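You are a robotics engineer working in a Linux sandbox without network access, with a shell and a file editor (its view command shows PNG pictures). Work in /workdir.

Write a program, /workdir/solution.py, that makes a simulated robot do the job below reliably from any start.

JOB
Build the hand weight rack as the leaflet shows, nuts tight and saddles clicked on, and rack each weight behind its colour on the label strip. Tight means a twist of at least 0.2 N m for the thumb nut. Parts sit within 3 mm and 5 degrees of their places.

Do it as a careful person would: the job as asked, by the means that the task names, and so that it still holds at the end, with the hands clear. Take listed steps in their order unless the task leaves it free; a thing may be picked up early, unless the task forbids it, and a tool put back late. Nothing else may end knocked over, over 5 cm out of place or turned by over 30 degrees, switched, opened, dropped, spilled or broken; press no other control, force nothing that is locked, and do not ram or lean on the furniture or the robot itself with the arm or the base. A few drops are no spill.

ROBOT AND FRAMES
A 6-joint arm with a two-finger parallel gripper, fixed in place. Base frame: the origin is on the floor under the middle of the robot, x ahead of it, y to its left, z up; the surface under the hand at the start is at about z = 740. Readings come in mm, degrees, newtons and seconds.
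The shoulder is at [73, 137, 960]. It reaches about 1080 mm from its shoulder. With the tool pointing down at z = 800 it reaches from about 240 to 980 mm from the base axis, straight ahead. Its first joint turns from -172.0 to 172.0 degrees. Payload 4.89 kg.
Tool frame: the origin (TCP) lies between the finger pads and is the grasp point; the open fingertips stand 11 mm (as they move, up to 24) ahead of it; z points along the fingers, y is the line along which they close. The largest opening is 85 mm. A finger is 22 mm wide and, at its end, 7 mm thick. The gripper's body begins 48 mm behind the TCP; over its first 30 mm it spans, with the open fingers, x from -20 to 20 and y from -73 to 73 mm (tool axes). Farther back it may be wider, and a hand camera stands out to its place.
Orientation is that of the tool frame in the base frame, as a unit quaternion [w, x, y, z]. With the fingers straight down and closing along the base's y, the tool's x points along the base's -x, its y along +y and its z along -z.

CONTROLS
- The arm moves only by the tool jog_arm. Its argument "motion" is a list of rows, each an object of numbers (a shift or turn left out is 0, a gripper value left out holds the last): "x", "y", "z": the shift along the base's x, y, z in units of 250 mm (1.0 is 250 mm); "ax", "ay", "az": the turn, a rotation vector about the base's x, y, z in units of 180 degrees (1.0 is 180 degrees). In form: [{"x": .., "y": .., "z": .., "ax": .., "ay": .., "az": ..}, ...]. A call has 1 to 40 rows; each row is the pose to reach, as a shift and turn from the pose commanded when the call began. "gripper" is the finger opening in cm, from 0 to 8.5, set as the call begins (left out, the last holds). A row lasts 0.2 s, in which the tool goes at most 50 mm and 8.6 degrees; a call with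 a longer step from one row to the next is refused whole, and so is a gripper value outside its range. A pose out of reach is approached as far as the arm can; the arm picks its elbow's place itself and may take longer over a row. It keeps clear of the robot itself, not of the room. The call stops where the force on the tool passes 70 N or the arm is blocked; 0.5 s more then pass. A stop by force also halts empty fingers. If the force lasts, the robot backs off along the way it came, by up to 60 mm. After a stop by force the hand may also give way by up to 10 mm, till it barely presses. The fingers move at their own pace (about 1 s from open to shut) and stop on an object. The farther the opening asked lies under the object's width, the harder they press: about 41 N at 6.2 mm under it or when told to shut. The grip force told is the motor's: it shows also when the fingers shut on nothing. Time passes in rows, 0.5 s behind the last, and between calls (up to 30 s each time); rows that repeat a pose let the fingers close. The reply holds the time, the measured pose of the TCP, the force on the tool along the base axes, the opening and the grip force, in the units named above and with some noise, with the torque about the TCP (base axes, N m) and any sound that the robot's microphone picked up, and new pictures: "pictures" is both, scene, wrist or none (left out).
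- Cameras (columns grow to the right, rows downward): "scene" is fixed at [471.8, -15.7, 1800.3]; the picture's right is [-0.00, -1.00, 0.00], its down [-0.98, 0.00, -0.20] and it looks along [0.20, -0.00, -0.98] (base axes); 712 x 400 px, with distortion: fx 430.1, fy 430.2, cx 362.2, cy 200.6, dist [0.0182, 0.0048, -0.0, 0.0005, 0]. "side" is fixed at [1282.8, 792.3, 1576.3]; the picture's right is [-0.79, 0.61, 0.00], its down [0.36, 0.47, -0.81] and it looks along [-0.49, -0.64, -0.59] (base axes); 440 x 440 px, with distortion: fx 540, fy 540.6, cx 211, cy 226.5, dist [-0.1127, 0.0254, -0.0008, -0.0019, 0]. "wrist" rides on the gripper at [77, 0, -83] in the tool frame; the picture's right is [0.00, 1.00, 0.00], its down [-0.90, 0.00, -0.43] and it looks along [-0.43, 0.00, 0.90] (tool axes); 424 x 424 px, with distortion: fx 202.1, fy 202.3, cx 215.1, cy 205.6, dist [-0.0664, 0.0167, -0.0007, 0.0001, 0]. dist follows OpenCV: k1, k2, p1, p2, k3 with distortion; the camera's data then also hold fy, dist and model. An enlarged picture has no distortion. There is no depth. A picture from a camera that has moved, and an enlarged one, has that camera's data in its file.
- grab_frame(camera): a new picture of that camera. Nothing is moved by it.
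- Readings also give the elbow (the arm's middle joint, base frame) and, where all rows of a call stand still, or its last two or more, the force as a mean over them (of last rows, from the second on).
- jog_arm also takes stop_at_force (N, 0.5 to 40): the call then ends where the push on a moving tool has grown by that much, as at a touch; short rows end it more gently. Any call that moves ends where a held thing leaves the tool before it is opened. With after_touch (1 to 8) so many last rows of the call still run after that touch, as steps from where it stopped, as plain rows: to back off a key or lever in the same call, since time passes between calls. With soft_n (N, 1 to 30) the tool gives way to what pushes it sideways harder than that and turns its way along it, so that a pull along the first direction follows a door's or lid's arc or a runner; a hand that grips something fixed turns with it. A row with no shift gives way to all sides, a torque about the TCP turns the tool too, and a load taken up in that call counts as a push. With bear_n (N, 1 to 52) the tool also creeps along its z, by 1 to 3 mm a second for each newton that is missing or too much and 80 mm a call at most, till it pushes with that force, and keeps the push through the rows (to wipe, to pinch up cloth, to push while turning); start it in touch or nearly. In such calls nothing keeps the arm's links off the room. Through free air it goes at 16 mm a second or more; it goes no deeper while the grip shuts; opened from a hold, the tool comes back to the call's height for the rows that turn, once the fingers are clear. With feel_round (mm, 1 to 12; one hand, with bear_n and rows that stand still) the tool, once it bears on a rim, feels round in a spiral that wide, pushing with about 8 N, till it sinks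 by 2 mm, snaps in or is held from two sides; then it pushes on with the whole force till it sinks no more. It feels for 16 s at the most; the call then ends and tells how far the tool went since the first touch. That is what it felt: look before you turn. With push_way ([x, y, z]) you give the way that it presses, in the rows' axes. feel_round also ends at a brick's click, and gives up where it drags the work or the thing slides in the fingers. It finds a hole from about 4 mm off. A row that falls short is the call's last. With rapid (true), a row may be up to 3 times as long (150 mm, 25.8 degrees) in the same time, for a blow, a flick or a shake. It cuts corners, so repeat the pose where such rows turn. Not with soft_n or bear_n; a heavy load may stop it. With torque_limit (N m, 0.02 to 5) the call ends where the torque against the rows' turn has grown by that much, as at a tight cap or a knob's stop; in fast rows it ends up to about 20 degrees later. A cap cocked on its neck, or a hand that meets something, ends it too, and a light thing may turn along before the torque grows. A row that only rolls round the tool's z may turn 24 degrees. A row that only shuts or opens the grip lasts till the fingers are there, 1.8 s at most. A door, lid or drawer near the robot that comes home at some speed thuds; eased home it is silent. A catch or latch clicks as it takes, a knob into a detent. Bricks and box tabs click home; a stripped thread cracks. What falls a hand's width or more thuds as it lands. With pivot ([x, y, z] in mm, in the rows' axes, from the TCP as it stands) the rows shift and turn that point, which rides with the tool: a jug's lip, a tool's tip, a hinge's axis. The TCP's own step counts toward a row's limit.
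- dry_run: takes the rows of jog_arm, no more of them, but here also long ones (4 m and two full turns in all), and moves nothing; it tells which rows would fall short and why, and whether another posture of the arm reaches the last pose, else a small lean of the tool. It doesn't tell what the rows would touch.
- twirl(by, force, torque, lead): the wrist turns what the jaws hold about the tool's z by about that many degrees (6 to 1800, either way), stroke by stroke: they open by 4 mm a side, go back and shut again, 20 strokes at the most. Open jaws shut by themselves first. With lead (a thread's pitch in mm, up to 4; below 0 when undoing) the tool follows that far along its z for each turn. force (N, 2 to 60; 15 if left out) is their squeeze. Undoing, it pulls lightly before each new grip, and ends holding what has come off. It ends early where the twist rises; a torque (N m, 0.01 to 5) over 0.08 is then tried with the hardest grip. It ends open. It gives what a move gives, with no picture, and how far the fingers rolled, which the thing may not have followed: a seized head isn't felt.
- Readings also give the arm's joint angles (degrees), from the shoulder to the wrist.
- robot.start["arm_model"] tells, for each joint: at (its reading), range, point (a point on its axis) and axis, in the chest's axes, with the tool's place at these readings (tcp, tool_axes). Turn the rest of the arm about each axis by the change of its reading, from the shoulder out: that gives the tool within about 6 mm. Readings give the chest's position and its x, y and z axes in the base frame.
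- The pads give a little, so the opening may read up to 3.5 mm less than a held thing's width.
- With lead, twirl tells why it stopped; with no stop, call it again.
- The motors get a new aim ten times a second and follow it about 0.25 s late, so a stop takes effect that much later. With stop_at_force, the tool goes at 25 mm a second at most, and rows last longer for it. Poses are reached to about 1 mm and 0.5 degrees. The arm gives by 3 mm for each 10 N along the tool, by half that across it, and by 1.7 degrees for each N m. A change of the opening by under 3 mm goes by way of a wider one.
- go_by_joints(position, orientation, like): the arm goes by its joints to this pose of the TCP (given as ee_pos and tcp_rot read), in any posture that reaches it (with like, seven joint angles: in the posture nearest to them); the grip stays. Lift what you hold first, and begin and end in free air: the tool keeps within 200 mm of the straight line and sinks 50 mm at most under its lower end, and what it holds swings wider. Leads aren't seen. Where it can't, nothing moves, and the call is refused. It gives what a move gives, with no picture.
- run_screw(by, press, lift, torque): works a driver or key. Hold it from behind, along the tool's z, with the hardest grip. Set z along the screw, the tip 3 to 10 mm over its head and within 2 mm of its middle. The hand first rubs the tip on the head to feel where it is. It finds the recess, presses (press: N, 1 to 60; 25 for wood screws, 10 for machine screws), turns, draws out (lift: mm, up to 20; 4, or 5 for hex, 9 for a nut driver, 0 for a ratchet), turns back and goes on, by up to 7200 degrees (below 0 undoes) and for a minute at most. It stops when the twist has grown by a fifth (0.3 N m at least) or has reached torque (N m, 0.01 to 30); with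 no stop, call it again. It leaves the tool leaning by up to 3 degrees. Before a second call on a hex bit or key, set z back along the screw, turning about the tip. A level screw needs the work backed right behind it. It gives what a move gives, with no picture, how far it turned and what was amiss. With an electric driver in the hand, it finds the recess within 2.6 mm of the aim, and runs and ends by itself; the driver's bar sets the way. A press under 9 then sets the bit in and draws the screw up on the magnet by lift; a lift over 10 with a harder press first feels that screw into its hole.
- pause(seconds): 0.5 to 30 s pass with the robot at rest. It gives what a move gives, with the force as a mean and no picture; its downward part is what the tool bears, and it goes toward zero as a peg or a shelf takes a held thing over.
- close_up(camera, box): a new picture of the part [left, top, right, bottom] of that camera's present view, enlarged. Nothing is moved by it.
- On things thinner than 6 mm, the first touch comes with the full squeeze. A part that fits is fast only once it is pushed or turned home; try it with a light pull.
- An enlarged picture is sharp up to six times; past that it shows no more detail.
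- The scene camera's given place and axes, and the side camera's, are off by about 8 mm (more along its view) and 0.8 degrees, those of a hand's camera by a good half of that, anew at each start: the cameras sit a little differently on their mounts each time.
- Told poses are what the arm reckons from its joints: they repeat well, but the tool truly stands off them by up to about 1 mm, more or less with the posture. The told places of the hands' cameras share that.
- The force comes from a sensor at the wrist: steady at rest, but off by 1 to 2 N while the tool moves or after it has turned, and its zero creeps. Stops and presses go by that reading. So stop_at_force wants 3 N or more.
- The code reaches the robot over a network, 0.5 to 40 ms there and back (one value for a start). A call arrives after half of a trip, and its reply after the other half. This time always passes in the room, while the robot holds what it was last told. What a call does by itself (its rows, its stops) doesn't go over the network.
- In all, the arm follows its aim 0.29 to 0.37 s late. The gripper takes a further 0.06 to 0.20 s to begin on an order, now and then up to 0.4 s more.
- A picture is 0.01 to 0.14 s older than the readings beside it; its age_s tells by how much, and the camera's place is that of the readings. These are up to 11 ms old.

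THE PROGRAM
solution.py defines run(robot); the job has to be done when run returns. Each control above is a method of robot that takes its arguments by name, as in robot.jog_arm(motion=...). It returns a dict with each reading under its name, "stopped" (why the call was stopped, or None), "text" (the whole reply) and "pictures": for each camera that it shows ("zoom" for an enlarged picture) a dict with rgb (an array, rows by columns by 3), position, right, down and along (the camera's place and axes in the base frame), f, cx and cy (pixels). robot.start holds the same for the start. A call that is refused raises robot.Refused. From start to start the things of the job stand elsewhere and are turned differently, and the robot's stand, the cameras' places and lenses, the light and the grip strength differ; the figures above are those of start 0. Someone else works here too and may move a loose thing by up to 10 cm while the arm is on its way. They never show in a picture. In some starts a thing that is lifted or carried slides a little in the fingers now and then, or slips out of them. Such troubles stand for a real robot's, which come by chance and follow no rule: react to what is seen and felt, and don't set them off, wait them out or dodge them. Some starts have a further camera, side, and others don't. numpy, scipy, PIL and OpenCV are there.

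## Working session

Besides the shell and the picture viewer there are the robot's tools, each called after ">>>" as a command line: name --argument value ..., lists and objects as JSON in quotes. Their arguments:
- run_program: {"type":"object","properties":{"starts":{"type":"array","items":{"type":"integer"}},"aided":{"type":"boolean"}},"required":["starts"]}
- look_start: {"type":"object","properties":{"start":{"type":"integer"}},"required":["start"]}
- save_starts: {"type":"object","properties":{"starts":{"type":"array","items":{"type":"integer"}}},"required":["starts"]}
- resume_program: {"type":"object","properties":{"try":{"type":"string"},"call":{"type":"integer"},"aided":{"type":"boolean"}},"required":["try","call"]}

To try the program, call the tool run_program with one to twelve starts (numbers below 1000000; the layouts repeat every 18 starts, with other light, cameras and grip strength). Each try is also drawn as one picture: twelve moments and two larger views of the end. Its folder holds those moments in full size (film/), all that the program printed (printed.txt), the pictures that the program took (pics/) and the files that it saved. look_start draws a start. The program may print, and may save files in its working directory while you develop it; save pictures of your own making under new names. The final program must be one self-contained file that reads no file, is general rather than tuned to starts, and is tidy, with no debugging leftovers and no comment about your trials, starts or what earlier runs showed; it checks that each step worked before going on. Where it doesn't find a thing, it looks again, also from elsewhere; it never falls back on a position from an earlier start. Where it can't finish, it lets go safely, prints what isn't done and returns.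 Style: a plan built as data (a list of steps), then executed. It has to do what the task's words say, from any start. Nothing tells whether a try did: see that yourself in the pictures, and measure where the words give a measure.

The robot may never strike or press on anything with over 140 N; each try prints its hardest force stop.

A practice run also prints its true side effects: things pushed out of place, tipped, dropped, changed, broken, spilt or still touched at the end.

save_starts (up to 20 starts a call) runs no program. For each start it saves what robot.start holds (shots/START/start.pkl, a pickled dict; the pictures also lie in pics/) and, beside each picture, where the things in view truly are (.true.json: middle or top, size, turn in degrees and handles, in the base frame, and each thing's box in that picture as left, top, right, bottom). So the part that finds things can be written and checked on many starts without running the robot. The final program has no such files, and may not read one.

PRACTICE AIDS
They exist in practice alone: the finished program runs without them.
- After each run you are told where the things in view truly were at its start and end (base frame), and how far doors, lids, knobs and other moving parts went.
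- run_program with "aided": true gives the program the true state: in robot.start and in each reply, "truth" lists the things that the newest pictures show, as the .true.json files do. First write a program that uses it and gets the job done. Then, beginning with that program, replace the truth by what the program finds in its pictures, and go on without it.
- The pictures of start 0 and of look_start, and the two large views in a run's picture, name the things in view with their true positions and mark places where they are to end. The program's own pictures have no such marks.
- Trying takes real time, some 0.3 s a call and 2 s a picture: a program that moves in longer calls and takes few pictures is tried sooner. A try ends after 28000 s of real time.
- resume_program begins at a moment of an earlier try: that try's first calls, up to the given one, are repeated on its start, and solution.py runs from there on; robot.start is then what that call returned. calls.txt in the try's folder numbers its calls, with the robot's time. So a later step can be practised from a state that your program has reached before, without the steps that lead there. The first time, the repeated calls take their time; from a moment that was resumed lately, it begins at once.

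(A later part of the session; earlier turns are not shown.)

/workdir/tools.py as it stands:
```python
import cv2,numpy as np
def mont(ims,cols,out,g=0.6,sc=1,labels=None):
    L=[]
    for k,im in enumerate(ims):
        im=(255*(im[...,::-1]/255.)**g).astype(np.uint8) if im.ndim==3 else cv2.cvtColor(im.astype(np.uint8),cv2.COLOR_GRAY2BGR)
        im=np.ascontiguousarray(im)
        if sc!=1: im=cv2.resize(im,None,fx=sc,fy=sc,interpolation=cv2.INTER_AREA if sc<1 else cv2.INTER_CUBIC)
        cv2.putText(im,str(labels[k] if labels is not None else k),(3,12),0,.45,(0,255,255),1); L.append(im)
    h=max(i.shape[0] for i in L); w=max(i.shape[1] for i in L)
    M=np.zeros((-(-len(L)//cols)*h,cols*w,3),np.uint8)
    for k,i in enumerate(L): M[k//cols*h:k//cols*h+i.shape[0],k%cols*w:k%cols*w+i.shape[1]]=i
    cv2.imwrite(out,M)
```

View /workdir/runs/007_start12/film.png

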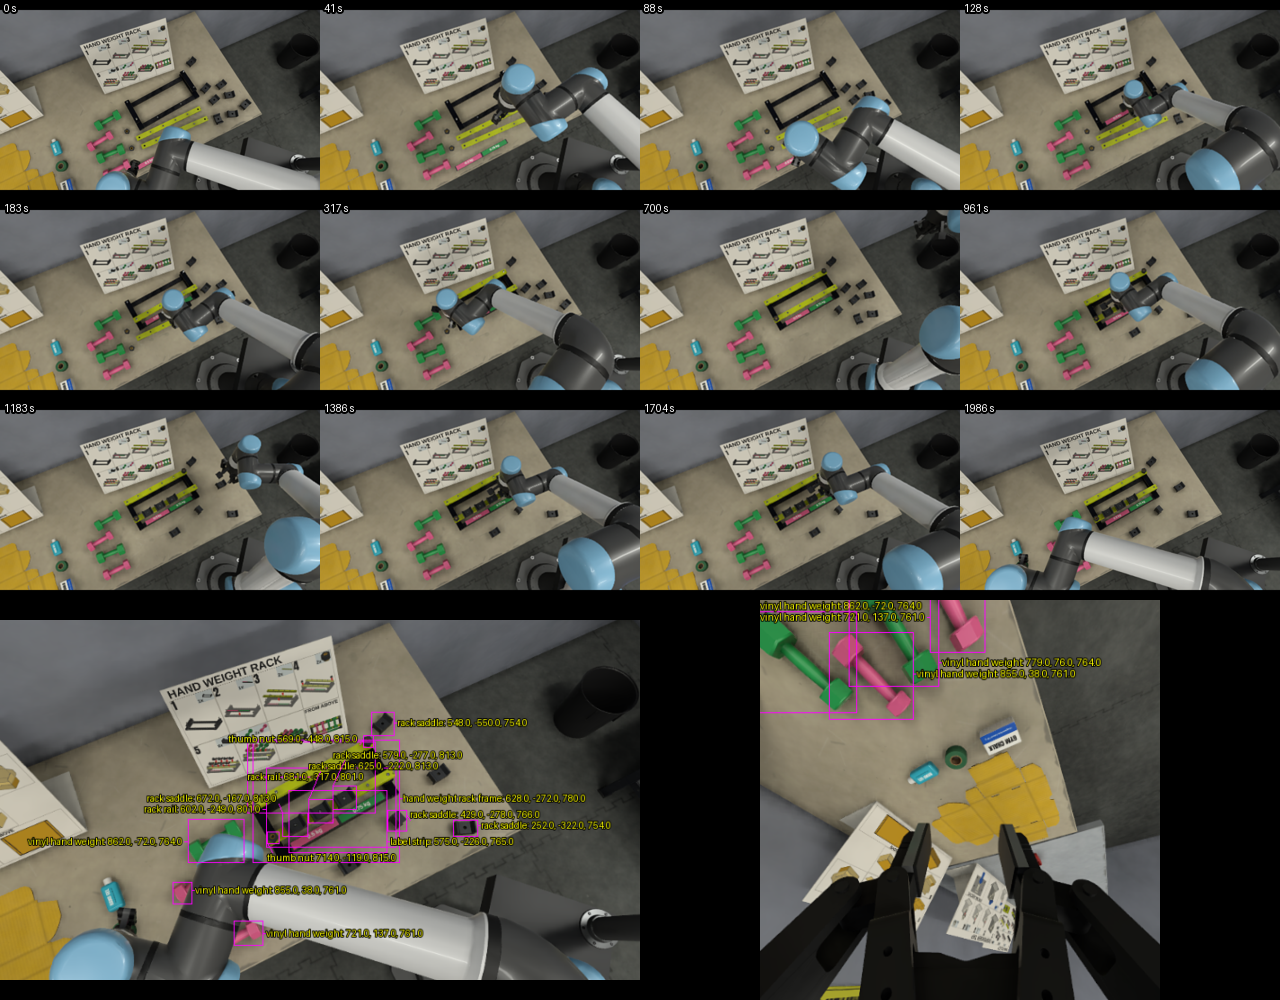

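```bash
cd /workdir && ls -l --time-style=full-iso runs/007_start12 runs/007_start0 runs/006_start12 | cut -c24-; ls runs/007_start12/pics | wc -l; for r in 007_start12 007_start0; do awk '{print $4}' runs/$r/calls.txt | sort | uniq -c; done; grep -E "^(STEP|INSERT|PLACED|!!|FRAMECHECK)|measure_carrier|measure_held|snap|bear_n" runs/007_start12/log.txt | sed -n '/STEP saddle 1/,/^!! 776/p' | sed 's/ M \[[^]]*\]//' | cut -c1-230
```

```text
t     6131 1970-01-01 00:00:00.000000000 +0000 calls.txt
t     4096 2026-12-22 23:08:09.112135715 +0000 film
t  1389969 1970-01-01 00:00:00.000000000 +0000 film.png
t    15319 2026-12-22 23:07:11.424138306 +0000 log.txt
t     4096 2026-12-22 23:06:34.002722807 +0000 pics
t      540 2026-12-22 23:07:11.428138305 +0000 printed.txt
t    49054 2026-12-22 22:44:55.885530549 +0000 solution.py
t 19836946 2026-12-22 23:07:11.452138304 +0000 views.pkl



t     6667 1970-01-01 00:00:00.000000000 +0000 calls.txt
t     4096 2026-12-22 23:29:19.664078656 +0000 film
t  1402463 1970-01-01 00:00:00.000000000 +0000 film.png
t    51353 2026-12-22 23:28:41.268080380 +0000 log.txt
t    12288 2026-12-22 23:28:39.728924191 +0000 pics
t      556 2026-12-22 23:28:41.268080380 +0000 printed.txt
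t    62690 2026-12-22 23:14:55.027699899 +0000 solution.py
t 36980641 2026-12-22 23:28:41.328080377 +0000 views.pkl



t    26373 1970-01-01 00:00:00.000000000 +0000 calls.txt
t     4096 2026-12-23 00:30:16.883914414 +0000 film
t  1405474 1970-01-01 00:00:00.000000000 +0000 film.png
t   231596 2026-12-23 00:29:18.663917029 +0000 log.txt
t    32768 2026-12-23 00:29:17.181825229 +0000 pics
t      846 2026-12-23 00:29:18.663917029 +0000 printed.txt
t    62690 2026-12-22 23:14:55.902137802 +0000 solution.py
t 83391571 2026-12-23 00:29:18.863917020 +0000 views.pkl
760
    377 close_up
    846 jog_arm
     38 pause
      6 twirl
    160 close_up
    176 jog_arm
STEP saddle 1 on the front rail call 302 frame [ 628.23 -271.16  740.26] -130.54 cpu 31 loose 12
!! 314 saddle 1 on the front rail: a move was stopped (stopped in row 14: the held thing left the tool; the commanded pose is now the measured one)
FRAMECHECK 1.00 0.13
FIT 368 mount measure_carrier rail 1.00 [-0.13 -0.   -0.01] [-0.   -0.   -0.01]
FIT 369 measure_held examine saddle 0.81 [-0.73  0.03 -0.68] [ 0.19  0.28 -0.12]
CALL 376 jog_arm {'stop_at_force': 6} t 750.2 [672.3, -167.6, 825.3] F [0.1, -1.0, 0.7] gap 32.9 32.5 stopped in row 8: TOUCH ['heard: snap']
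INSERT [-0.67 -0.04 -1.05]
PLACED saddle 1 on the front rail 0.90 [-0.71  0.21 -0.82] [0.18 0.31 0.31]
STEP saddle 2 on the front rail call 379 frame [ 628.23 -271.16  740.26] -130.54 cpu 44 loose 10
FRAMECHECK 0.95 3.26
FIT 400 mount measure_carrier rail 1.00 [ 0.    0.03 -0.  ] [-0. -0. -0.]
FIT 401 measure_held examine saddle 0.75 [-0.91 -0.05 -0.9 ] [0.07 0.35 0.03]
FIT 401 measure_held examine saddle 0.48 [-4.9   0.76 -3.53] [ 0.    9.62 -0.01]
FIT 401 measure_held examine saddle 0.54 [-7.54 -0.15 -4.6 ] [-0.02  2.49  0.12]
FIT 401 measure_held examine saddle 0.23 [-5.9  -0.28 -4.68] [ 0.   -1.58  0.22]
FIT 401 measure_held examine saddle 0.44 [-4.48  0.54 -0.15] [-0.04  6.26  0.08]
FIT 401 measure_held examine saddle 0.30 [ 0.14 -0.27 -0.71] [0.08 1.24 0.03]
FIT 401 measure_held examine saddle 0.32 [-3.51 -0.5  -5.53] [-0.05 -0.44  0.09]
FIT 401 measure_held examine saddle 0.37 [1.41 0.22 0.05] [ 0.13 -0.77  0.01]
FIT 401 measure_held examine saddle 0.75 [-0.91 -0.05 -0.9 ] [0.07 0.35 0.03]
FIT 401 measure_held examine saddle 0.49 [-3.49 -0.03 -1.09] [-0.01  3.02 -0.1 ]
FIT 401 measure_held examine saddle 0.52 [-3.79 -0.07 -1.08] [0.04 7.08 0.09]
FIT 401 measure_held examine saddle 0.54 [-1.81 -0.11  1.21] [-0.02  2.65  0.12]
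FIT 401 measure_held examine saddle 0.34 [-1.77 -0.27  1.88] [-0.05  3.21  0.22]
FIT 401 measure_held examine saddle 0.32 [2.49 0.05 2.61] [-0.07  2.33  0.14]
FIT 401 measure_held examine saddle 0.33 [ 5.6  -0.01  2.13] [ 0.04 -1.78 -0.05]
FIT 401 measure_held examine saddle 0.40 [ 2.58 -0.2   1.56] [-0.   -1.17  0.13]
FIT 401 measure_held examine saddle 0.75 [8.78 0.03 6.29] [ 0.13 -9.63  0.08]
FIT 401 measure_held examine saddle 0.75 [5.06 0.01 5.09] [0.07 0.37 0.03]
FIT 401 measure_held examine saddle 0.48 [2.91 0.05 3.53] [-0.    2.9  -0.11]
INSERT [-0.43  0.22  3.9 ]
CALL 409 jog_arm {'bear_n': 20} t 794.9 [625.7, -221.2, 826.2] F [-3.2, -0.2, 18.6] gap 32.9 33.2  
CALL 410 jog_arm {'bear_n': 40} t 797.2 [626.6, -221.1, 816.3] F [-3.9, 3.6, 34.2] gap 32.9 32.5  
CALL 411 jog_arm {'bear_n': 2} t 799.5 [626.0, -220.5, 816.4] F [-0.3, 0.2, 2.8] gap 32.9 32.7  
FRAMECHECK 0.94 4.98
FIT 418 mount measure_carrier rail 0.96 [ 0.    0.05 -0.  ] [-0. -0. -0.]
FIT 419 measure_held examine saddle 0.21 [-1.17  0.3   0.07] [ 0.09  2.97 -0.12]
FIT 419 measure_held examine saddle 0.32 [-4.74  0.   -3.79] [0.1  7.25 0.26]
FIT 419 measure_held examine saddle 0.25 [-2.96 -0.52 -5.43] [ 0.23 -2.01  0.25]
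FIT 419 measure_held examine saddle 0.27 [ 1.01 -0.75 -0.23] [0.25 0.86 0.18]
FIT 419 measure_held examine saddle 0.42 [ 3.66 -0.1  -0.92] [ 0.19 -9.4   0.26]
FIT 419 measure_held examine saddle 0.41 [-0.93 -0.   -0.57] [0.15 0.21 0.3 ]
FIT 419 measure_held examine saddle 0.27 [-0.15 -0.9   1.  ] [ 0.21 -0.14  0.15]
FIT 419 measure_held examine saddle 0.37 [0.11 0.02 4.26] [0.34 1.33 0.2 ]
FIT 419 measure_held examine saddle 0.21 [-1.17  0.3   0.07] [ 0.09  2.97 -0.12]
FIT 419 measure_held examine saddle 0.35 [ 1.86 -0.46 -2.68] [ 0.28 -6.97  0.25]
FIT 419 measure_held examine saddle 0.26 [3.21 0.23 2.88] [ 0.21 -3.36  0.04]
FIT 419 measure_held examine saddle 0.32 [-0.75  0.18 -2.57] [ 0.2  -0.45  0.22]
FIT 419 measure_held examine saddle 0.41 [-3.07  0.16 -1.99] [0.2  1.78 0.16]
FIT 419 measure_held examine saddle 0.65 [ 4.27 -0.05  6.91] [ 0.11 -2.35  0.28]
FIT 419 measure_held examine saddle 0.58 [6.68 0.08 8.76] [ 0.36 -2.41  0.13]
FIT 419 measure_held examine saddle 0.59 [3.35 0.06 8.08] [0.3  7.54 0.06]
FIT 419 measure_held examine saddle 0.37 [ 4.32  0.15 10.68] [0.31 1.2  0.26]
FIT 419 measure_held examine saddle 0.24 [7.02 0.12 7.05] [ 0.22 -6.09  0.29]
FIT 419 measure_held examine saddle 0.37 [5.89 0.14 0.3 ] [ 0.29 -6.07  0.23]
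INSERT [-0.06  0.05  2.96]
CALL 427 jog_arm {'bear_n': 20} t 817.0 [628.3, -219.3, 823.7] F [-5.2, 0.1, 18.9] gap 32.9 33.2  
CALL 428 jog_arm {'bear_n': 40} t 819.3 [629.6, -217.8, 813.1] F [-5.7, 1.2, 30.0] gap 32.9 32.2  
CALL 429 jog_arm {'bear_n': 2} t 821.6 [629.1, -218.1, 813.5] F [0.4, 0.0, 2.7] gap 32.9 32.6  
FRAMECHECK 0.92 1.12
FIT 436 mount measure_carrier rail 1.00 [ 0.    0.02 -0.  ] [-0. -0. -0.]
FIT 437 measure_held examine saddle 0.40 [ 1.54 -0.1   6.13] [-0.03  1.36 -0.04]
FIT 437 measure_held examine saddle 0.32 [-2.85  0.21 -1.24] [-0.01  2.51  0.09]
FIT 437 measure_held examine saddle 0.38 [4.29 0.11 0.09] [ 0.14 -4.36  0.13]
FIT 437 measure_held examine saddle 0.36 [7.47 0.74 3.71] [-0.1  -4.53  0.08]
FIT 437 measure_held examine saddle 0.25 [-3.38  0.16 -8.42] [-0.11  3.3  -0.07]
FIT 437 measure_held examine saddle 0.32 [-0.48 -0.01 -0.71] [-0.1  -2.68  0.03]
FIT 437 measure_held examine saddle 0.38 [-2.69 -0.07  1.52] [-0.07  5.52 -0.02]
FIT 437 measure_held examine saddle 0.49 [ 2.39 -0.51  8.83] [ 0.05  1.1  -0.11]
FIT 437 measure_held examine saddle 0.40 [ 1.54 -0.1   6.13] [-0.03  1.36 -0.04]
FIT 437 measure_held examine saddle 0.25 [-1.93 -0.39 -1.01] [ 0.   -0.29 -0.02]
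FIT 437 measure_held examine saddle 0.32 [0.59 0.2  5.3 ] [0.02 2.73 0.03]
FIT 437 measure_held examine saddle 0.27 [-1.6   0.15 -3.56] [-0.08 -2.09 -0.01]
FIT 437 measure_held examine saddle 0.31 [0.82 0.18 0.34] [-0.18 -2.36  0.  ]
FIT 437 measure_held examine saddle 0.37 [-2.73  0.15 -1.49] [0.14 6.11 0.13]
FIT 437 measure_held examine saddle 0.31 [0.51 0.17 4.64] [0.19 3.85 0.  ]
FIT 437 measure_held examine saddle 0.11 [-2.17  0.14 -0.36] [-0.06  2.45  0.04]
FIT 437 measure_held examine saddle 0.60 [ 3.37  0.15 12.61] [0.12 3.86 0.07]
FIT 437 measure_held examine saddle 0.28 [ 5.61  0.44 10.8 ] [0.01 1.23 0.02]
FIT 437 measure_held examine saddle 0.26 [ 1.41  0.17 -1.67] [ 0.06 -3.26  0.04]
INSERT [-0.16 -0.31 -1.46]
CALL 445 jog_arm {'bear_n': 20} t 839.8 [628.6, -219.9, 814.3] F [-3.1, -1.3, 19.2] gap 32.9 32.4  
CALL 446 jog_arm {'bear_n': 40} t 842.1 [630.3, -218.2, 811.8] F [-10.4, -0.5, 37.4] gap 32.9 32.9  
CALL 447 jog_arm {'bear_n': 2} t 844.4 [628.2, -219.0, 812.2] F [0.9, 0.0, 2.8] gap 32.9 32.5  
FRAMECHECK 0.91 1.02
FIT 454 mount measure_carrier rail 0.98 [ 0.  0. -0.] [-0. -0.  0.]
FIT 455 measure_held examine saddle 0.48 [1.59 0.48 4.67] [-0.1  -0.54 -0.03]
FIT 455 measure_held examine saddle 0.22 [-1.4   0.55  2.46] [-0.05  3.45  0.09]
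FIT 455 measure_held examine saddle 0.27 [0.17 0.18 0.86] [-0.   -1.95  0.11]
FIT 455 measure_held examine saddle 0.28 [-2.83  0.46  0.77] [-0.01  7.7  -0.07]
FIT 455 measure_held examine saddle 0.27 [ 4.29  0.32 -1.1 ] [ -0.13 -13.58   0.03]
FIT 455 measure_held examine saddle 0.27 [ 1.32  0.81 -0.85] [-0.13 -3.96 -0.04]
FIT 455 measure_held examine saddle 0.38 [ 3.2  -0.1   0.06] [-0.18 -7.19 -0.06]
FIT 455 measure_held examine saddle 0.48 [ 2.1  -0.03  4.65] [-0.09 -0.4   0.05]
FIT 455 measure_held examine saddle 0.48 [1.59 0.48 4.67] [-0.1  -0.54 -0.03]
FIT 455 measure_held examine saddle 0.27 [1.59 0.12 4.98] [-0.05  0.6  -0.07]
FIT 455 measure_held examine saddle 0.27 [-0.92  0.14  3.09] [-0.   -0.64 -0.01]
FIT 455 measure_held examine saddle 0.25 [ 0.47  0.12 -2.15] [-0.03 -0.94  0.01]
FIT 455 measure_held examine saddle 0.24 [ 5.58 -0.65  5.84] [-0.01 -4.88 -0.03]
FIT 455 measure_held examine saddle 0.41 [-3.17  0.18 -2.26] [-0.05  4.21  0.01]
FIT 455 measure_held examine saddle 0.37 [0.84 0.08 3.72] [-0.04  1.44 -0.08]
FIT 455 measure_held examine saddle 0.35 [-0.47  0.15  0.88] [-0.07  2.11 -0.17]
FIT 455 measure_held examine saddle 0.53 [-2.07 -0.11  3.33] [-0.09  2.52  0.04]
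FIT 455 measure_held examine saddle 0.57 [ 2.92  0.3  10.44] [-0.07  1.94 -0.07]
FIT 455 measure_held examine saddle 0.30 [4.97 0.11 8.01] [-0.04 -0.23 -0.07]
INSERT [ 0.1   0.26 -1.31]
CALL 463 jog_arm {'bear_n': 20} t 862.3 [628.7, -219.2, 812.5] F [-4.7, -2.0, 18.2] gap 32.9 32.7  
CALL 464 jog_arm {'bear_n': 40} t 864.7 [630.6, -218.1, 812.0] F [-10.2, -2.4, 39.1] gap 32.9 32.9  
CALL 465 jog_arm {'bear_n': 2} t 867.0 [627.3, -219.4, 812.5] F [-0.3, 0.0, 2.4] gap 32.9 32.3  
!! 468 saddle 2 on the front rail: the saddle does not go home
FRAMECHECK 0.96 2.17
FIT 526 mount measure_carrier rail 0.98 [ 0.   -0.02 -0.  ] [-0. -0. -0.]
FIT 527 measure_held examine saddle 0.76 [-0.74  0.03 -0.62] [ 0.15  0.34 -0.03]
CALL 534 jog_arm {'stop_at_force': 6} t 967.0 [625.5, -221.9, 825.2] F [-0.2, -0.4, 0.0] gap 32.9 32.9 stopped in row 8: TOUCH ['heard: snap']
INSERT [-0.78 -0.1  -0.5 ]
PLACED saddle 2 on the front rail 0.91 [ 0.63  0.1  -1.01] [ 0.05 -0.35  0.29]
STEP saddle 3 on the front rail call 537 frame [ 628.23 -271.16  740.26] -130.54 cpu 60 loose 9
FRAMECHECK 0.92 1.58
FIT 554 mount measure_carrier rail 0.98 [-0.3   0.04 -0.  ] [-0.  0. -0.]
FIT 555 measure_held examine saddle 0.69 [-0.72  0.01 -0.67] [ 0.19  0.34 -0.04]
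FIT 555 measure_held examine saddle 0.47 [-6.28  0.12 -5.66] [ 0.    4.5  -0.12]
FIT 555 measure_held examine saddle 0.51 [-7.53 -0.05 -4.45] [ 0.04  2.54 -0.01]
FIT 555 measure_held examine saddle 0.21 [-5.66 -0.11 -4.44] [ 0.02 -1.34  0.02]
FIT 555 measure_held examine saddle 0.44 [-5.22  0.37 -0.61] [-0.02  7.17 -0.01]
FIT 555 measure_held examine saddle 0.32 [-0.23 -0.5  -0.73] [0.03 2.07 0.02]
FIT 555 measure_held examine saddle 0.33 [-3.68 -0.57 -5.68] [-0.01  0.   -0.01]
FIT 555 measure_held examine saddle 0.56 [ 1.25 -0.03 -3.54] [ 0.01 -3.19  0.05]
FIT 555 measure_held examine saddle 0.69 [-0.72  0.01 -0.67] [ 0.19  0.34 -0.04]
FIT 555 measure_held examine saddle 0.51 [-3.33 -0.01 -0.94] [ 0.02  2.97 -0.01]
FIT 555 measure_held examine saddle 0.44 [-4.11 -0.06 -1.15] [-0.03  7.41 -0.01]
FIT 555 measure_held examine saddle 0.52 [-1.66 -0.05  1.43] [ 0.04  2.64 -0.01]
FIT 555 measure_held examine saddle 0.35 [-1.74 -0.03  2.38] [ 0.04  3.99 -0.09]
FIT 555 measure_held examine saddle 0.32 [ 2.02 -0.06  2.09] [0.02 2.45 0.1 ]
FIT 555 measure_held examine saddle 0.57 [ 6.19 -0.04  0.53] [-0.02 -4.04 -0.02]
FIT 555 measure_held examine saddle 0.40 [ 3.19 -0.03  1.92] [-0.01 -1.28 -0.06]
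FIT 555 measure_held examine saddle 0.69 [8.75 0.03 6.47] [ 0.2  -9.63 -0.01]
FIT 555 measure_held examine saddle 0.69 [5.27 0.02 5.31] [ 0.18  0.35 -0.04]
FIT 555 measure_held examine saddle 0.43 [ 3.37 -0.01  3.78] [-0.    3.03 -0.01]
INSERT [-0.62 -0.25  4.35]
FRAMECHECK 0.92 2.02
FIT 566 mount measure_carrier rail 1.00 [-0.19  0.12 -0.  ] [-0.  0. -0.]
FIT 567 measure_held examine saddle 0.70 [0.   0.05 0.01] [ 0.01  0.03 -0.11]
FIT 567 measure_held examine saddle 0.46 [-8.07 -0.04 -7.37] [-0.11  6.91 -0.04]
FIT 567 measure_held examine saddle 0.52 [-6.82 -0.01 -3.87] [-0.02  2.24 -0.03]
FIT 567 measure_held examine saddle 0.22 [-5.02  0.03 -4.23] [ 0.05  1.8  -0.11]
FIT 567 measure_held examine saddle 0.45 [-4.51  0.6   0.  ] [-0.03  6.85 -0.09]
FIT 567 measure_held examine saddle 0.32 [ 0.01  0.19 -0.9 ] [-0.08  1.77  0.06]
FIT 567 measure_held examine saddle 0.32 [-3.11 -0.1  -5.18] [-0.08 -0.26 -0.04]
FIT 567 measure_held examine saddle 0.68 [ 1.2   0.05 -3.71] [-0.21 -2.86  0.24]
FIT 567 measure_held examine saddle 0.70 [0.   0.05 0.01] [ 0.01  0.03 -0.11]
FIT 567 measure_held examine saddle 0.60 [-3.49  0.03 -1.34] [ 0.02  6.83 -0.07]
FIT 567 measure_held examine saddle 0.47 [-3.35 -0.12 -0.48] [-0.1   7.03 -0.11]
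FIT 567 measure_held examine saddle 0.53 [-0.97  0.03  2.07] [-0.    2.31 -0.05]
FIT 567 measure_held examine saddle 0.38 [-0.88  0.1   3.17] [ 0.07  3.61 -0.01]
FIT 567 measure_held examine saddle 0.34 [ 3.28 -0.38  4.44] [0.04 2.4  0.02]
FIT 567 measure_held examine saddle 0.54 [ 6.89 -0.01  1.2 ] [-0.18 -4.26 -0.11]
FIT 567 measure_held examine saddle 0.41 [3.83 0.03 2.55] [-0.03 -1.6  -0.06]
FIT 567 measure_held examine saddle 0.71 [9.42 0.09 7.19] [ 0.02 -9.93 -0.05]
FIT 567 measure_held examine saddle 0.71 [5.94 0.09 6.01] [ 0.    0.06 -0.12]
FIT 567 measure_held examine saddle 0.49 [4.39 0.08 4.63] [-0.06  2.68 -0.04]
CALL 574 jog_arm {'stop_at_force': 6} t 1013.0 [578.3, -276.0, 825.2] F [1.6, -2.3, -1.1] gap 32.9 32.5 stopped in row 8: TOUCH ['heard: snap']
INSERT [-1.02 -0.   -0.92]
PLACED saddle 3 on the front rail 0.89 [ 0.97 -0.06 -1.05] [-0.06 -0.43  0.11]
STEP saddle 4 on the front rail call 577 frame [ 628.23 -271.16  740.26] -130.54 cpu 64 loose 8
FRAMECHECK 0.99 1.49
FIT 598 mount measure_carrier rail 0.96 [-0.14 -0.27 -0.  ] [-0.  0. -0.]
FIT 599 measure_held examine saddle 0.76 [-0.87  0.02 -0.76] [ 0.11  0.31 -0.01]
INSERT [-0.86 -0.01  4.37]
FRAMECHECK 0.99 1.32
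FIT 610 mount measure_carrier rail 0.98 [-0.16  0.05 -0.  ] [-0.  0. -0.]
FIT 611 measure_held examine saddle 0.76 [-0.03  0.02 -0.02] [ 0.04  0.05 -0.04]
CALL 619 jog_arm {'bear_n': 10, 'feel_round': 3} t 1066.7 [531.5, -329.9, 825.6] F [0.5, -0.6, 1.3] gap 32.9 32.5 stopped in row 5: it sank and bears again, or is held from two sides; the commanded pose is now the measured one ['t
INSERT [-1.47  0.4  -0.61]
CALL 620 jog_arm {'bear_n': 20} t 1069.0 [531.7, -330.2, 825.4] F [-2.5, 2.9, 19.6] gap 32.9 33.0  
CALL 621 jog_arm {'bear_n': 40} t 1071.3 [531.9, -330.4, 814.7] F [-4.8, 3.7, 33.8] gap 32.9 33.1  
CALL 622 jog_arm {'bear_n': 2} t 1073.6 [531.7, -330.1, 814.9] F [-0.2, -0.6, 0.8] gap 32.9 33.2  
FRAMECHECK 0.99 1.48
FIT 629 mount measure_carrier rail 0.98 [-0.24 -0.1  -0.  ] [-0.  0. -0.]
FIT 630 measure_held examine saddle 0.18 [ 0.03  0.02 -0.24] [0.04 0.93 0.05]
FIT 630 measure_held examine saddle 0.31 [-5.26 -0.1  -3.07] [0.02 8.29 0.1 ]
FIT 630 measure_held examine saddle 0.27 [-4.87 -0.06 -6.73] [ 0.12 -0.84  0.13]
FIT 630 measure_held examine saddle 0.32 [-8.16 -0.41 -5.93] [0.08 4.75 0.14]
FIT 630 measure_held examine saddle 0.40 [ 4.03 -0.81  0.11] [ 0.14 -9.66  0.08]
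FIT 630 measure_held examine saddle 0.40 [-0.65 -0.85  0.01] [0.11 0.29 0.08]
FIT 630 measure_held examine saddle 0.23 [ 1.38 -1.41  2.95] [ 0.12  0.28 -0.  ]
FIT 630 measure_held examine saddle 0.22 [ 2.32 -0.12  1.85] [0.07 0.51 0.11]
FIT 630 measure_held examine saddle 0.18 [ 0.03  0.02 -0.24] [0.04 0.93 0.05]
FIT 630 measure_held examine saddle 0.39 [ 0.71  0.03 -3.13] [ 0.2  -6.86  0.11]
FIT 630 measure_held examine saddle 0.25 [ 2.52 -0.15  3.3 ] [ 0.08 -2.23  0.11]
FIT 630 measure_held examine saddle 0.25 [ 0.63 -0.05 -1.07] [ 0.11 -1.29  0.09]
FIT 630 measure_held examine saddle 0.44 [-0.94 -0.04 -0.36] [0.16 1.07 0.12]
FIT 630 measure_held examine saddle 0.66 [4.08 0.1  7.24] [ 0.13 -2.85  0.2 ]
FIT 630 measure_held examine saddle 0.39 [-0.06  0.47  4.54] [ 0.03  5.35 -0.19]
FIT 630 measure_held examine saddle 0.57 [ 3.77 -0.17  8.63] [0.14 7.28 0.23]
FIT 630 measure_held examine saddle 0.19 [8.44 0.18 7.73] [ 0.16 -6.98 -0.09]
FIT 630 measure_held examine saddle 0.18 [5.36 0.11 6.16] [ 0.11  2.05 -0.01]
FIT 630 measure_held examine saddle 0.38 [ 7.05 -0.02  1.4 ] [ 0.18 -6.69  0.15]
INSERT [0.25 0.03 2.61]
CALL 638 jog_arm {'bear_n': 20} t 1091.5 [534.8, -327.3, 822.1] F [-1.0, -0.5, 18.9] gap 32.9 32.8  
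CALL 639 jog_arm {'bear_n': 40} t 1093.8 [535.8, -326.5, 812.0] F [-4.7, 2.1, 32.0] gap 32.9 32.3  
CALL 640 jog_arm {'bear_n': 2} t 1096.1 [535.3, -325.7, 812.3] F [-0.1, 0.4, 1.0] gap 32.9 32.9  
FRAMECHECK 0.99 1.42
FIT 647 mount measure_carrier rail 0.98 [-0.25  0.06 -0.  ] [-0.  0. -0.]
FIT 648 measure_held examine saddle 0.41 [ 2.6  -0.36  5.59] [-0.03  1.35  0.01]
FIT 648 measure_held examine saddle 0.33 [-1.94 -0.11 -0.41] [-0.    3.01  0.01]
FIT 648 measure_held examine saddle 0.23 [0.66 0.57 1.82] [-0.05 -1.64  0.  ]
FIT 648 measure_held examine saddle 0.34 [-0.87 -0.13 -3.02] [-0.17 -4.9  -0.01]
FIT 648 measure_held examine saddle 0.29 [-0.3  -0.57 -1.52] [-0.08  0.28 -0.03]
FIT 648 measure_held examine saddle 0.41 [1.46 0.09 0.02] [-0.19 -3.79  0.02]
FIT 648 measure_held examine saddle 0.43 [-1.9  -0.56  0.87] [-0.15  6.05 -0.01]
FIT 648 measure_held examine saddle 0.51 [3.12 0.68 7.59] [0.09 1.04 0.13]
FIT 648 measure_held examine saddle 0.41 [ 2.6  -0.36  5.59] [-0.03  1.35  0.01]
FIT 648 measure_held examine saddle 0.25 [-0.76  0.74 -1.31] [-0.13  0.14  0.09]
FIT 648 measure_held examine saddle 0.27 [-0.19  0.68  1.26] [-0.03  3.7   0.06]
FIT 648 measure_held examine saddle 0.26 [-1.04  0.14 -4.22] [-0.11 -1.68 -0.06]
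FIT 648 measure_held examine saddle 0.35 [ 1.48 -0.06 -0.44] [-0.18 -1.86 -0.03]
FIT 648 measure_held examine saddle 0.35 [ 0.79 -0.11  0.52] [ 0.16 -2.45  0.07]
FIT 648 measure_held examine saddle 0.35 [-2.68 -0.11  1.32] [0.17 7.54 0.04]
FIT 648 measure_held examine saddle 0.15 [ 2.32 -0.05  4.47] [-0.03 -0.16  0.13]
FIT 648 measure_held examine saddle 0.22 [ 4.51 -0.08  2.13] [-0.01 -7.09  0.01]
FIT 648 measure_held examine saddle 0.36 [ 6.63 -0.17 10.21] [0.01 1.34 0.01]
FIT 648 measure_held examine saddle 0.26 [ 2.94 -0.19 -1.48] [-0.07 -2.71 -0.03]
INSERT [0.73 0.16 0.9 ]
CALL 656 jog_arm {'bear_n': 20} t 1114.5 [534.3, -329.4, 813.0] F [-4.6, 0.9, 19.9] gap 32.9 32.6  
CALL 657 jog_arm {'bear_n': 40} t 1116.8 [535.6, -328.1, 810.6] F [-9.6, 0.0, 38.4] gap 32.9 32.2  
CALL 658 jog_arm {'bear_n': 2} t 1119.2 [534.7, -328.5, 811.1] F [0.7, 0.2, 2.8] gap 32.9 32.2  
!! 661 saddle 4 on the front rail: the saddle does not go home
FRAMECHECK 1.00 1.50
FIT 716 mount measure_carrier rail 0.91 [-0.19  0.07 -0.  ] [-0.  0. -0.]
FIT 717 measure_held examine saddle 0.77 [-1.    0.01 -4.42] [-0.69  0.47 -0.11]
INSERT [ 0.07 -0.39  6.27]
FRAMECHECK 1.00 1.35
FIT 724 mount measure_carrier rail 0.98 [-0.2   0.07 -0.  ] [-0.  0. -0.]
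FIT 725 measure_held examine saddle 0.77 [ 0.06 -0.17  0.12] [-0.46 -0.02  0.06]
CALL 732 jog_arm {'bear_n': 10, 'feel_round': 3} t 1219.5 [532.1, -330.7, 829.9] F [-0.6, -0.6, 1.6] gap 33.2 32.7 stopped in row 5: it sank and bears again, or is held from two sides; the commanded pose is now the measured one ['
INSERT [-1.81  0.31 -0.36]
CALL 733 jog_arm {'bear_n': 20} t 1221.9 [532.4, -330.9, 829.7] F [-3.7, 3.1, 21.8] gap 33.2 32.7  
CALL 734 jog_arm {'bear_n': 40} t 1224.2 [532.7, -330.9, 827.2] F [-6.8, 5.0, 39.2] gap 33.2 33.1  
CALL 735 jog_arm {'bear_n': 2} t 1226.5 [532.7, -330.9, 827.6] F [-0.9, 0.0, 3.1] gap 33.2 33.2  
FRAMECHECK 1.00 1.35
FIT 742 mount measure_carrier rail 1.00 [-0.22  0.17 -0.  ] [ 0.  0. -0.]
FIT 743 measure_held examine saddle 0.68 [-3.19 -0.19 -0.07] [-0.04  6.48 -0.06]
FIT 743 measure_held examine saddle 0.48 [-4.07  0.46 -0.2 ] [-0.18  9.52  0.06]
FIT 743 measure_held examine saddle 0.33 [-5.12  0.23 -0.02] [-0.11  6.87  0.03]
FIT 743 measure_held examine saddle 0.22 [3.24 0.3  0.56] [-0.03 -1.1  -0.04]
FIT 743 measure_held examine saddle 0.30 [ 4.9  -0.11  0.3 ] [-0.05 -9.17 -0.21]
FIT 743 measure_held examine saddle 0.31 [-0.45 -0.11  0.19] [-0.07  0.76 -0.02]
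FIT 743 measure_held examine saddle 0.31 [-4.44 -0.79 -5.77] [0.01 1.47 0.03]
FIT 743 measure_held examine saddle 0.70 [ 1.64 -0.13 -1.01] [-0.11 -2.91 -0.12]
FIT 743 measure_held examine saddle 0.68 [-3.19 -0.19 -0.07] [-0.04  6.48 -0.06]
FIT 743 measure_held examine saddle 0.34 [-1.93 -0.38 -0.61] [-0.02  2.5   0.16]
FIT 743 measure_held examine saddle 0.56 [-2.77 -0.18  2.31] [-0.12  6.53 -0.03]
FIT 743 measure_held examine saddle 0.49 [-1.33 -0.48  4.3 ] [-0.05  2.4  -0.05]
FIT 743 measure_held examine saddle 0.22 [-2.93 -0.6  -0.51] [-0.05  2.73  0.11]
FIT 743 measure_held examine saddle 0.47 [ 8.19 -0.12  4.1 ] [ 0.04 -6.23 -0.26]
FIT 743 measure_held examine saddle 0.59 [ 6.86 -0.22  3.75] [ 0.04 -4.33 -0.26]
FIT 743 measure_held examine saddle 0.59 [ 2.22 -0.2   3.25] [ 0.01  5.54 -0.07]
FIT 743 measure_held examine saddle 0.74 [ 9.54 -0.27  9.57] [ 0.27 -9.96 -0.47]
FIT 743 measure_held examine saddle 0.74 [ 5.64 -0.26  8.4 ] [ 0.22  0.02 -0.3 ]
FIT 743 measure_held examine saddle 0.36 [ 4.17 -0.56  3.47] [-0.08  2.53  0.25]
CALL 751 jog_arm {'bear_n': 10, 'feel_round': 3} t 1246.7 [531.8, -330.0, 827.6] F [0.5, -1.0, 2.0] gap 33.2 32.4 stopped in row 5: it sank and bears again, or is held from two sides; the commanded pose is now the measured one ['t
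INSERT [-2.38  0.24 -0.59]
CALL 752 jog_arm {'bear_n': 20} t 1249.0 [532.1, -330.3, 827.5] F [-2.4, 2.2, 19.2] gap 33.2 33.0  
CALL 753 jog_arm {'bear_n': 40} t 1251.3 [532.6, -330.7, 827.1] F [-5.3, 4.1, 40.1] gap 33.2 32.4  
CALL 754 jog_arm {'bear_n': 2} t 1253.6 [532.5, -330.5, 827.3] F [-0.3, -0.3, 3.0] gap 33.2 32.7  
FRAMECHECK 1.00 1.25
FIT 761 mount measure_carrier rail 0.98 [-0.21 -0.   -0.  ] [0. 0. 0.]
FIT 762 measure_held examine saddle 0.74 [0.03 0.04 0.18] [ 0.51 -0.25  0.09]
FIT 762 measure_held examine saddle 0.57 [-7.44  0.06 -7.02] [0.1  6.46 0.36]
FIT 762 measure_held examine saddle 0.52 [-6.9  -0.11 -3.83] [0.29 2.12 0.25]
FIT 762 measure_held examine saddle 0.19 [-5.51 -0.46 -4.15] [0.23 1.6  0.17]
FIT 762 measure_held examine saddle 0.47 [-5.12  0.34 -0.62] [0.14 7.82 0.28]
FIT 762 measure_held examine saddle 0.31 [-0.03 -0.08 -1.52] [0.09 0.83 0.13]
FIT 762 measure_held examine saddle 0.41 [-6.01 -0.52 -8.9 ] [ 0.33 -1.46  0.22]
FIT 762 measure_held examine saddle 0.61 [ 3.49  0.01 -1.53] [ 0.36 -5.51  0.04]
FIT 762 measure_held examine saddle 0.74 [0.03 0.04 0.18] [ 0.51 -0.25  0.09]
FIT 762 measure_held examine saddle 0.74 [-4.96 -0.01  0.79] [0.43 9.74 0.21]
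FIT 762 measure_held examine saddle 0.56 [-2.72 -0.   -0.1 ] [0.13 6.56 0.36]
FIT 762 measure_held examine saddle 0.51 [-1.1  -0.19  2.11] [0.28 2.22 0.29]
FIT 762 measure_held examine saddle 0.34 [-1.27 -0.29  2.72] [0.16 2.6  0.25]
FIT 762 measure_held examine saddle 0.21 [ 6.07 -0.06  4.04] [ 0.13 -6.3  -0.06]
FIT 762 measure_held examine saddle 0.56 [7.21 0.04 1.66] [ 0.37 -4.64  0.06]
FIT 762 measure_held examine saddle 0.39 [3.12 0.18 2.58] [ 0.38 -1.56 -0.08]
FIT 762 measure_held examine saddle 0.74 [9.83 0.   7.4 ] [  0.58 -10.22  -0.03]
FIT 762 measure_held examine saddle 0.74 [ 5.95 -0.01  6.21] [ 0.5  -0.23  0.09]
FIT 762 measure_held examine saddle 0.45 [3.52 0.14 4.62] [ 0.29  2.44 -0.07]
CALL 770 jog_arm {'bear_n': 10, 'feel_round': 3} t 1273.4 [532.5, -330.3, 827.4] F [0.2, -0.5, 1.1] gap 33.2 33.0 stopped in row 5: it sank and bears again, or is held from two sides; the commanded pose is now the measured one ['t
INSERT [-2.5  -0.33 -0.68]
CALL 771 jog_arm {'bear_n': 20} t 1275.7 [532.7, -330.6, 827.3] F [-2.7, 3.2, 19.7] gap 33.2 33.0  
CALL 772 jog_arm {'bear_n': 40} t 1278.0 [532.8, -330.7, 827.1] F [-7.1, 7.4, 41.0] gap 33.2 32.6  
CALL 773 jog_arm {'bear_n': 2} t 1280.3 [532.7, -330.5, 827.4] F [0.3, 0.2, 0.5] gap 33.2 32.5  
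!! 776 saddle 4 on the front rail: the saddle does not go home
```

```bash
cd /workdir
grep -E "^(CALL|JOG) (37[3-8]|40[89]|41[0-6]|619|62[0-7]) " runs/007_start12/log.txt | sed 's/ M \[[^]]*\]//' | tr -s ' ' | cut -c1-300
```

```text
JOG 373 mount settle move [ 671. -167. 837.] y49 t1 by [-0.42 -0.03 0.35] err [-0.48 -0.27 0.75] [0.01 0.32 0.03] gap 32.9 F [3.3, -1.0, 2.0]
JOG 374 mount settle move [ 672. -167. 836.] y49 t1 by [ 0.48 0.27 -0.75] err [ 0.42 0.23 -0.15] [ 0.2 -0.1 -0.33] gap 32.9 F [3.2, -0.7, 1.7]
JOG 375 mount settle move [ 671. -168. 836.] y50 t1 by [-0.42 -0.23 0.15] err [-0.58 -0.47 0.15] [-0.41 -0.13 0.29] gap 32.9 F [3.1, -1.6, 2.1]
CALL 376 jog_arm {'stop_at_force': 6} t 750.2 [672.3, -167.6, 825.3] F [0.1, -1.0, 0.7] gap 32.9 32.5 stopped in row 8: TOUCH ['heard: snap']
JOG 376 insert lower feel [ 672. -167. 825.] y49 t0 by [ 0. 0. -13.15] err [0.9 1. 1.95] [ 0.41 -0.06 -0.11] gap 32.9 F [0.1, -1.0, 0.7]
CALL 377 jog_arm {'gripper': 4.39} t 751.4 [672.3, -167.5, 825.3] F [0.1, 0.2, 0.5] gap 44.4 0.0 
JOG 377 mount release grip [ 672. -167. 825.] y49 t0 by [0. 0. 0.] err [0. 0.1 0. ] [0. 0. 0.] gap 44.4 F [0.1, 0.2, 0.5]
JOG 378 mount release move [ 672. -167. 896.] y49 t0 by [ 0.6 0.08 70. ] err [-0.5 -0.18 0.5 ] [0. 0. 0.] gap 44.4 F [-0.2, 0.3, 0.0]
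CALL 408 jog_arm {'stop_at_force': 6} t 792.5 [625.4, -221.0, 831.0] F [-1.1, -0.8, -0.9] gap 32.9 33.3 stopped in row 6: TOUCH 
JOG 408 insert lower feel [ 625. -221. 831.] y-131 t1 by [ 0. 0. -13.19] err [-0.4 -0.7 6.89] [-0.15 0.06 -0. ] gap 32.9 F [-1.1, -0.8, -0.9]
CALL 409 jog_arm {'bear_n': 20} t 794.9 [625.7, -221.2, 826.2] F [-3.2, -0.2, 18.6] gap 32.9 33.2 
JOG 409 do mount click [ 625. -221. 826.] y-131 t1 by [0. 0. 0.] err [ 0.3 -0.2 -4.8] [-0.26 0.01 -0. ] gap 32.9 F [-3.2, -0.2, 18.6]
CALL 410 jog_arm {'bear_n': 40} t 797.2 [626.6, -221.1, 816.3] F [-3.9, 3.6, 34.2] gap 32.9 32.5 
JOG 410 do mount click [ 626. -221. 816.] y-131 t1 by [0. 0. 0.] err [ 0.9 0.1 -9.9] [ 0.09 -0.46 0. ] gap 32.9 F [-3.9, 3.6, 34.2]
CALL 411 jog_arm {'bear_n': 2} t 799.5 [626.0, -220.5, 816.4] F [-0.3, 0.2, 2.8] gap 32.9 32.7 
JOG 411 do mount click [ 625. -220. 816.] y-131 t1 by [0. 0. 0.] err [-0.6 0.6 0.1] [0.22 0.35 0. ] gap 32.9 F [-0.3, 0.2, 2.8]
CALL 412 pause {'seconds': 0.5} t 800.5 [626.0, -220.5, 816.4] F [-0.2, 0.1, 2.8] gap 32.9 33.0 
JOG 413 do mount click [ 625. -220. 818.] y-131 t1 by [0. 0. 2.5] err [ 0. 0.1 -1.4] [0. 0. 0.] gap 32.9 F [0.2, -0.2, -0.3]
CALL 414 pause {'seconds': 0.5} t 802.7 [626.0, -220.4, 817.6] F [-0.1, -0.1, -0.2] gap 32.9 32.6 
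JOG 415 mount travel move [ 624. -221. 853.] y-131 t1 by [ 0. 0. 34.81] err [-1. -0.7 0.59] [0. 0. 0.] gap 32.9 F [0.1, -0.2, -0.4]
JOG 416 mount travel move [ 626. -220. 859.] y-131 t1 by [1.04 0.25 6.1 ] err [ 1.06 0.65 -0. ] [-0.25 0.01 -0.21] gap 32.9 F [0.1, -0.2, -0.4]
CALL 619 jog_arm {'bear_n': 10, 'feel_round': 3} t 1066.7 [531.5, -329.9, 825.6] F [0.5, -0.6, 1.3] gap 32.9 32.5 stopped in row 5: it sank and bears again, or is held from two sides; the commanded pose is now the measured one ['the tool went since the first touch: [-1.2, -1.5, -6.9]']
JOG 619 mount click insert [ 531. -330. 826.] y-131 t0 by [0. 0. 0.] err [-1.4 -1.4 -7. ] [-0.31 -0.14 -0.56] gap 32.9 F [0.5, -0.6, 1.3]
CALL 620 jog_arm {'bear_n': 20} t 1069.0 [531.7, -330.2, 825.4] F [-2.5, 2.9, 19.6] gap 32.9 33.0 
JOG 620 do mount click [ 531. -330. 826.] y-131 t0 by [0. 0. 0.] err [ 0.2 -0.3 -0.2] [-0.06 -0.15 -0.1 ] gap 32.9 F [-2.5, 2.9, 19.6]
CALL 621 jog_arm {'bear_n': 40} t 1071.3 [531.9, -330.4, 814.7] F [-4.8, 3.7, 33.8] gap 32.9 33.1 
JOG 621 do mount click [ 531. -330. 815.] y-131 t0 by [0. 0. 0.] err [ 0.2 -0.2 -10.7] [-0.16 -0.2 -0. ] gap 32.9 F [-4.8, 3.7, 33.8]
CALL 622 jog_arm {'bear_n': 2} t 1073.6 [531.7, -330.1, 814.9] F [-0.2, -0.6, 0.8] gap 32.9 33.2 
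JOG 622 do mount click [ 531. -330. 815.] y-131 t0 by [0. 0. 0.] err [-0.2 0.3 0.2] [0.37 0.29 0.1 ] gap 32.9 F [-0.2, -0.6, 0.8]
CALL 623 pause {'seconds': 0.5} t 1074.7 [531.8, -330.2, 814.9] F [-0.3, -0.3, 0.5] gap 32.9 33.0 
JOG 624 do mount click [ 531. -330. 817.] y-131 t0 by [0. 0. 2.5] err [ 0.2 -0.3 -0.6] [0. 0. 0.] gap 32.9 F [-0.3, -0.3, 0.0]
CALL 625 pause {'seconds': 0.5} t 1076.8 [532.0, -330.5, 816.8] F [-0.2, -0.2, 0.1] gap 32.9 32.7 
JOG 626 mount travel move [ 531. -330. 852.] y-131 t0 by [ 0. 0. 34.59] err [0.1 0.1 0.51] [0. 0. 0.] gap 32.9 F [0.2, 0.0, -0.4]
JOG 627 mount travel move [ 532. -328. 858.] y-130 t0 by [0.53 1.26 6.31] err [-0.23 0.64 -0.21] [-0.16 0.17 0.2 ] gap 32.9 F [0.0, -0.4, -0.2]
```

```bash
cd /workdir && python3 dv.py 007_start12 312,368,369,379,401,419,599,630,319 1.15 3
```

```text
(no output)
```

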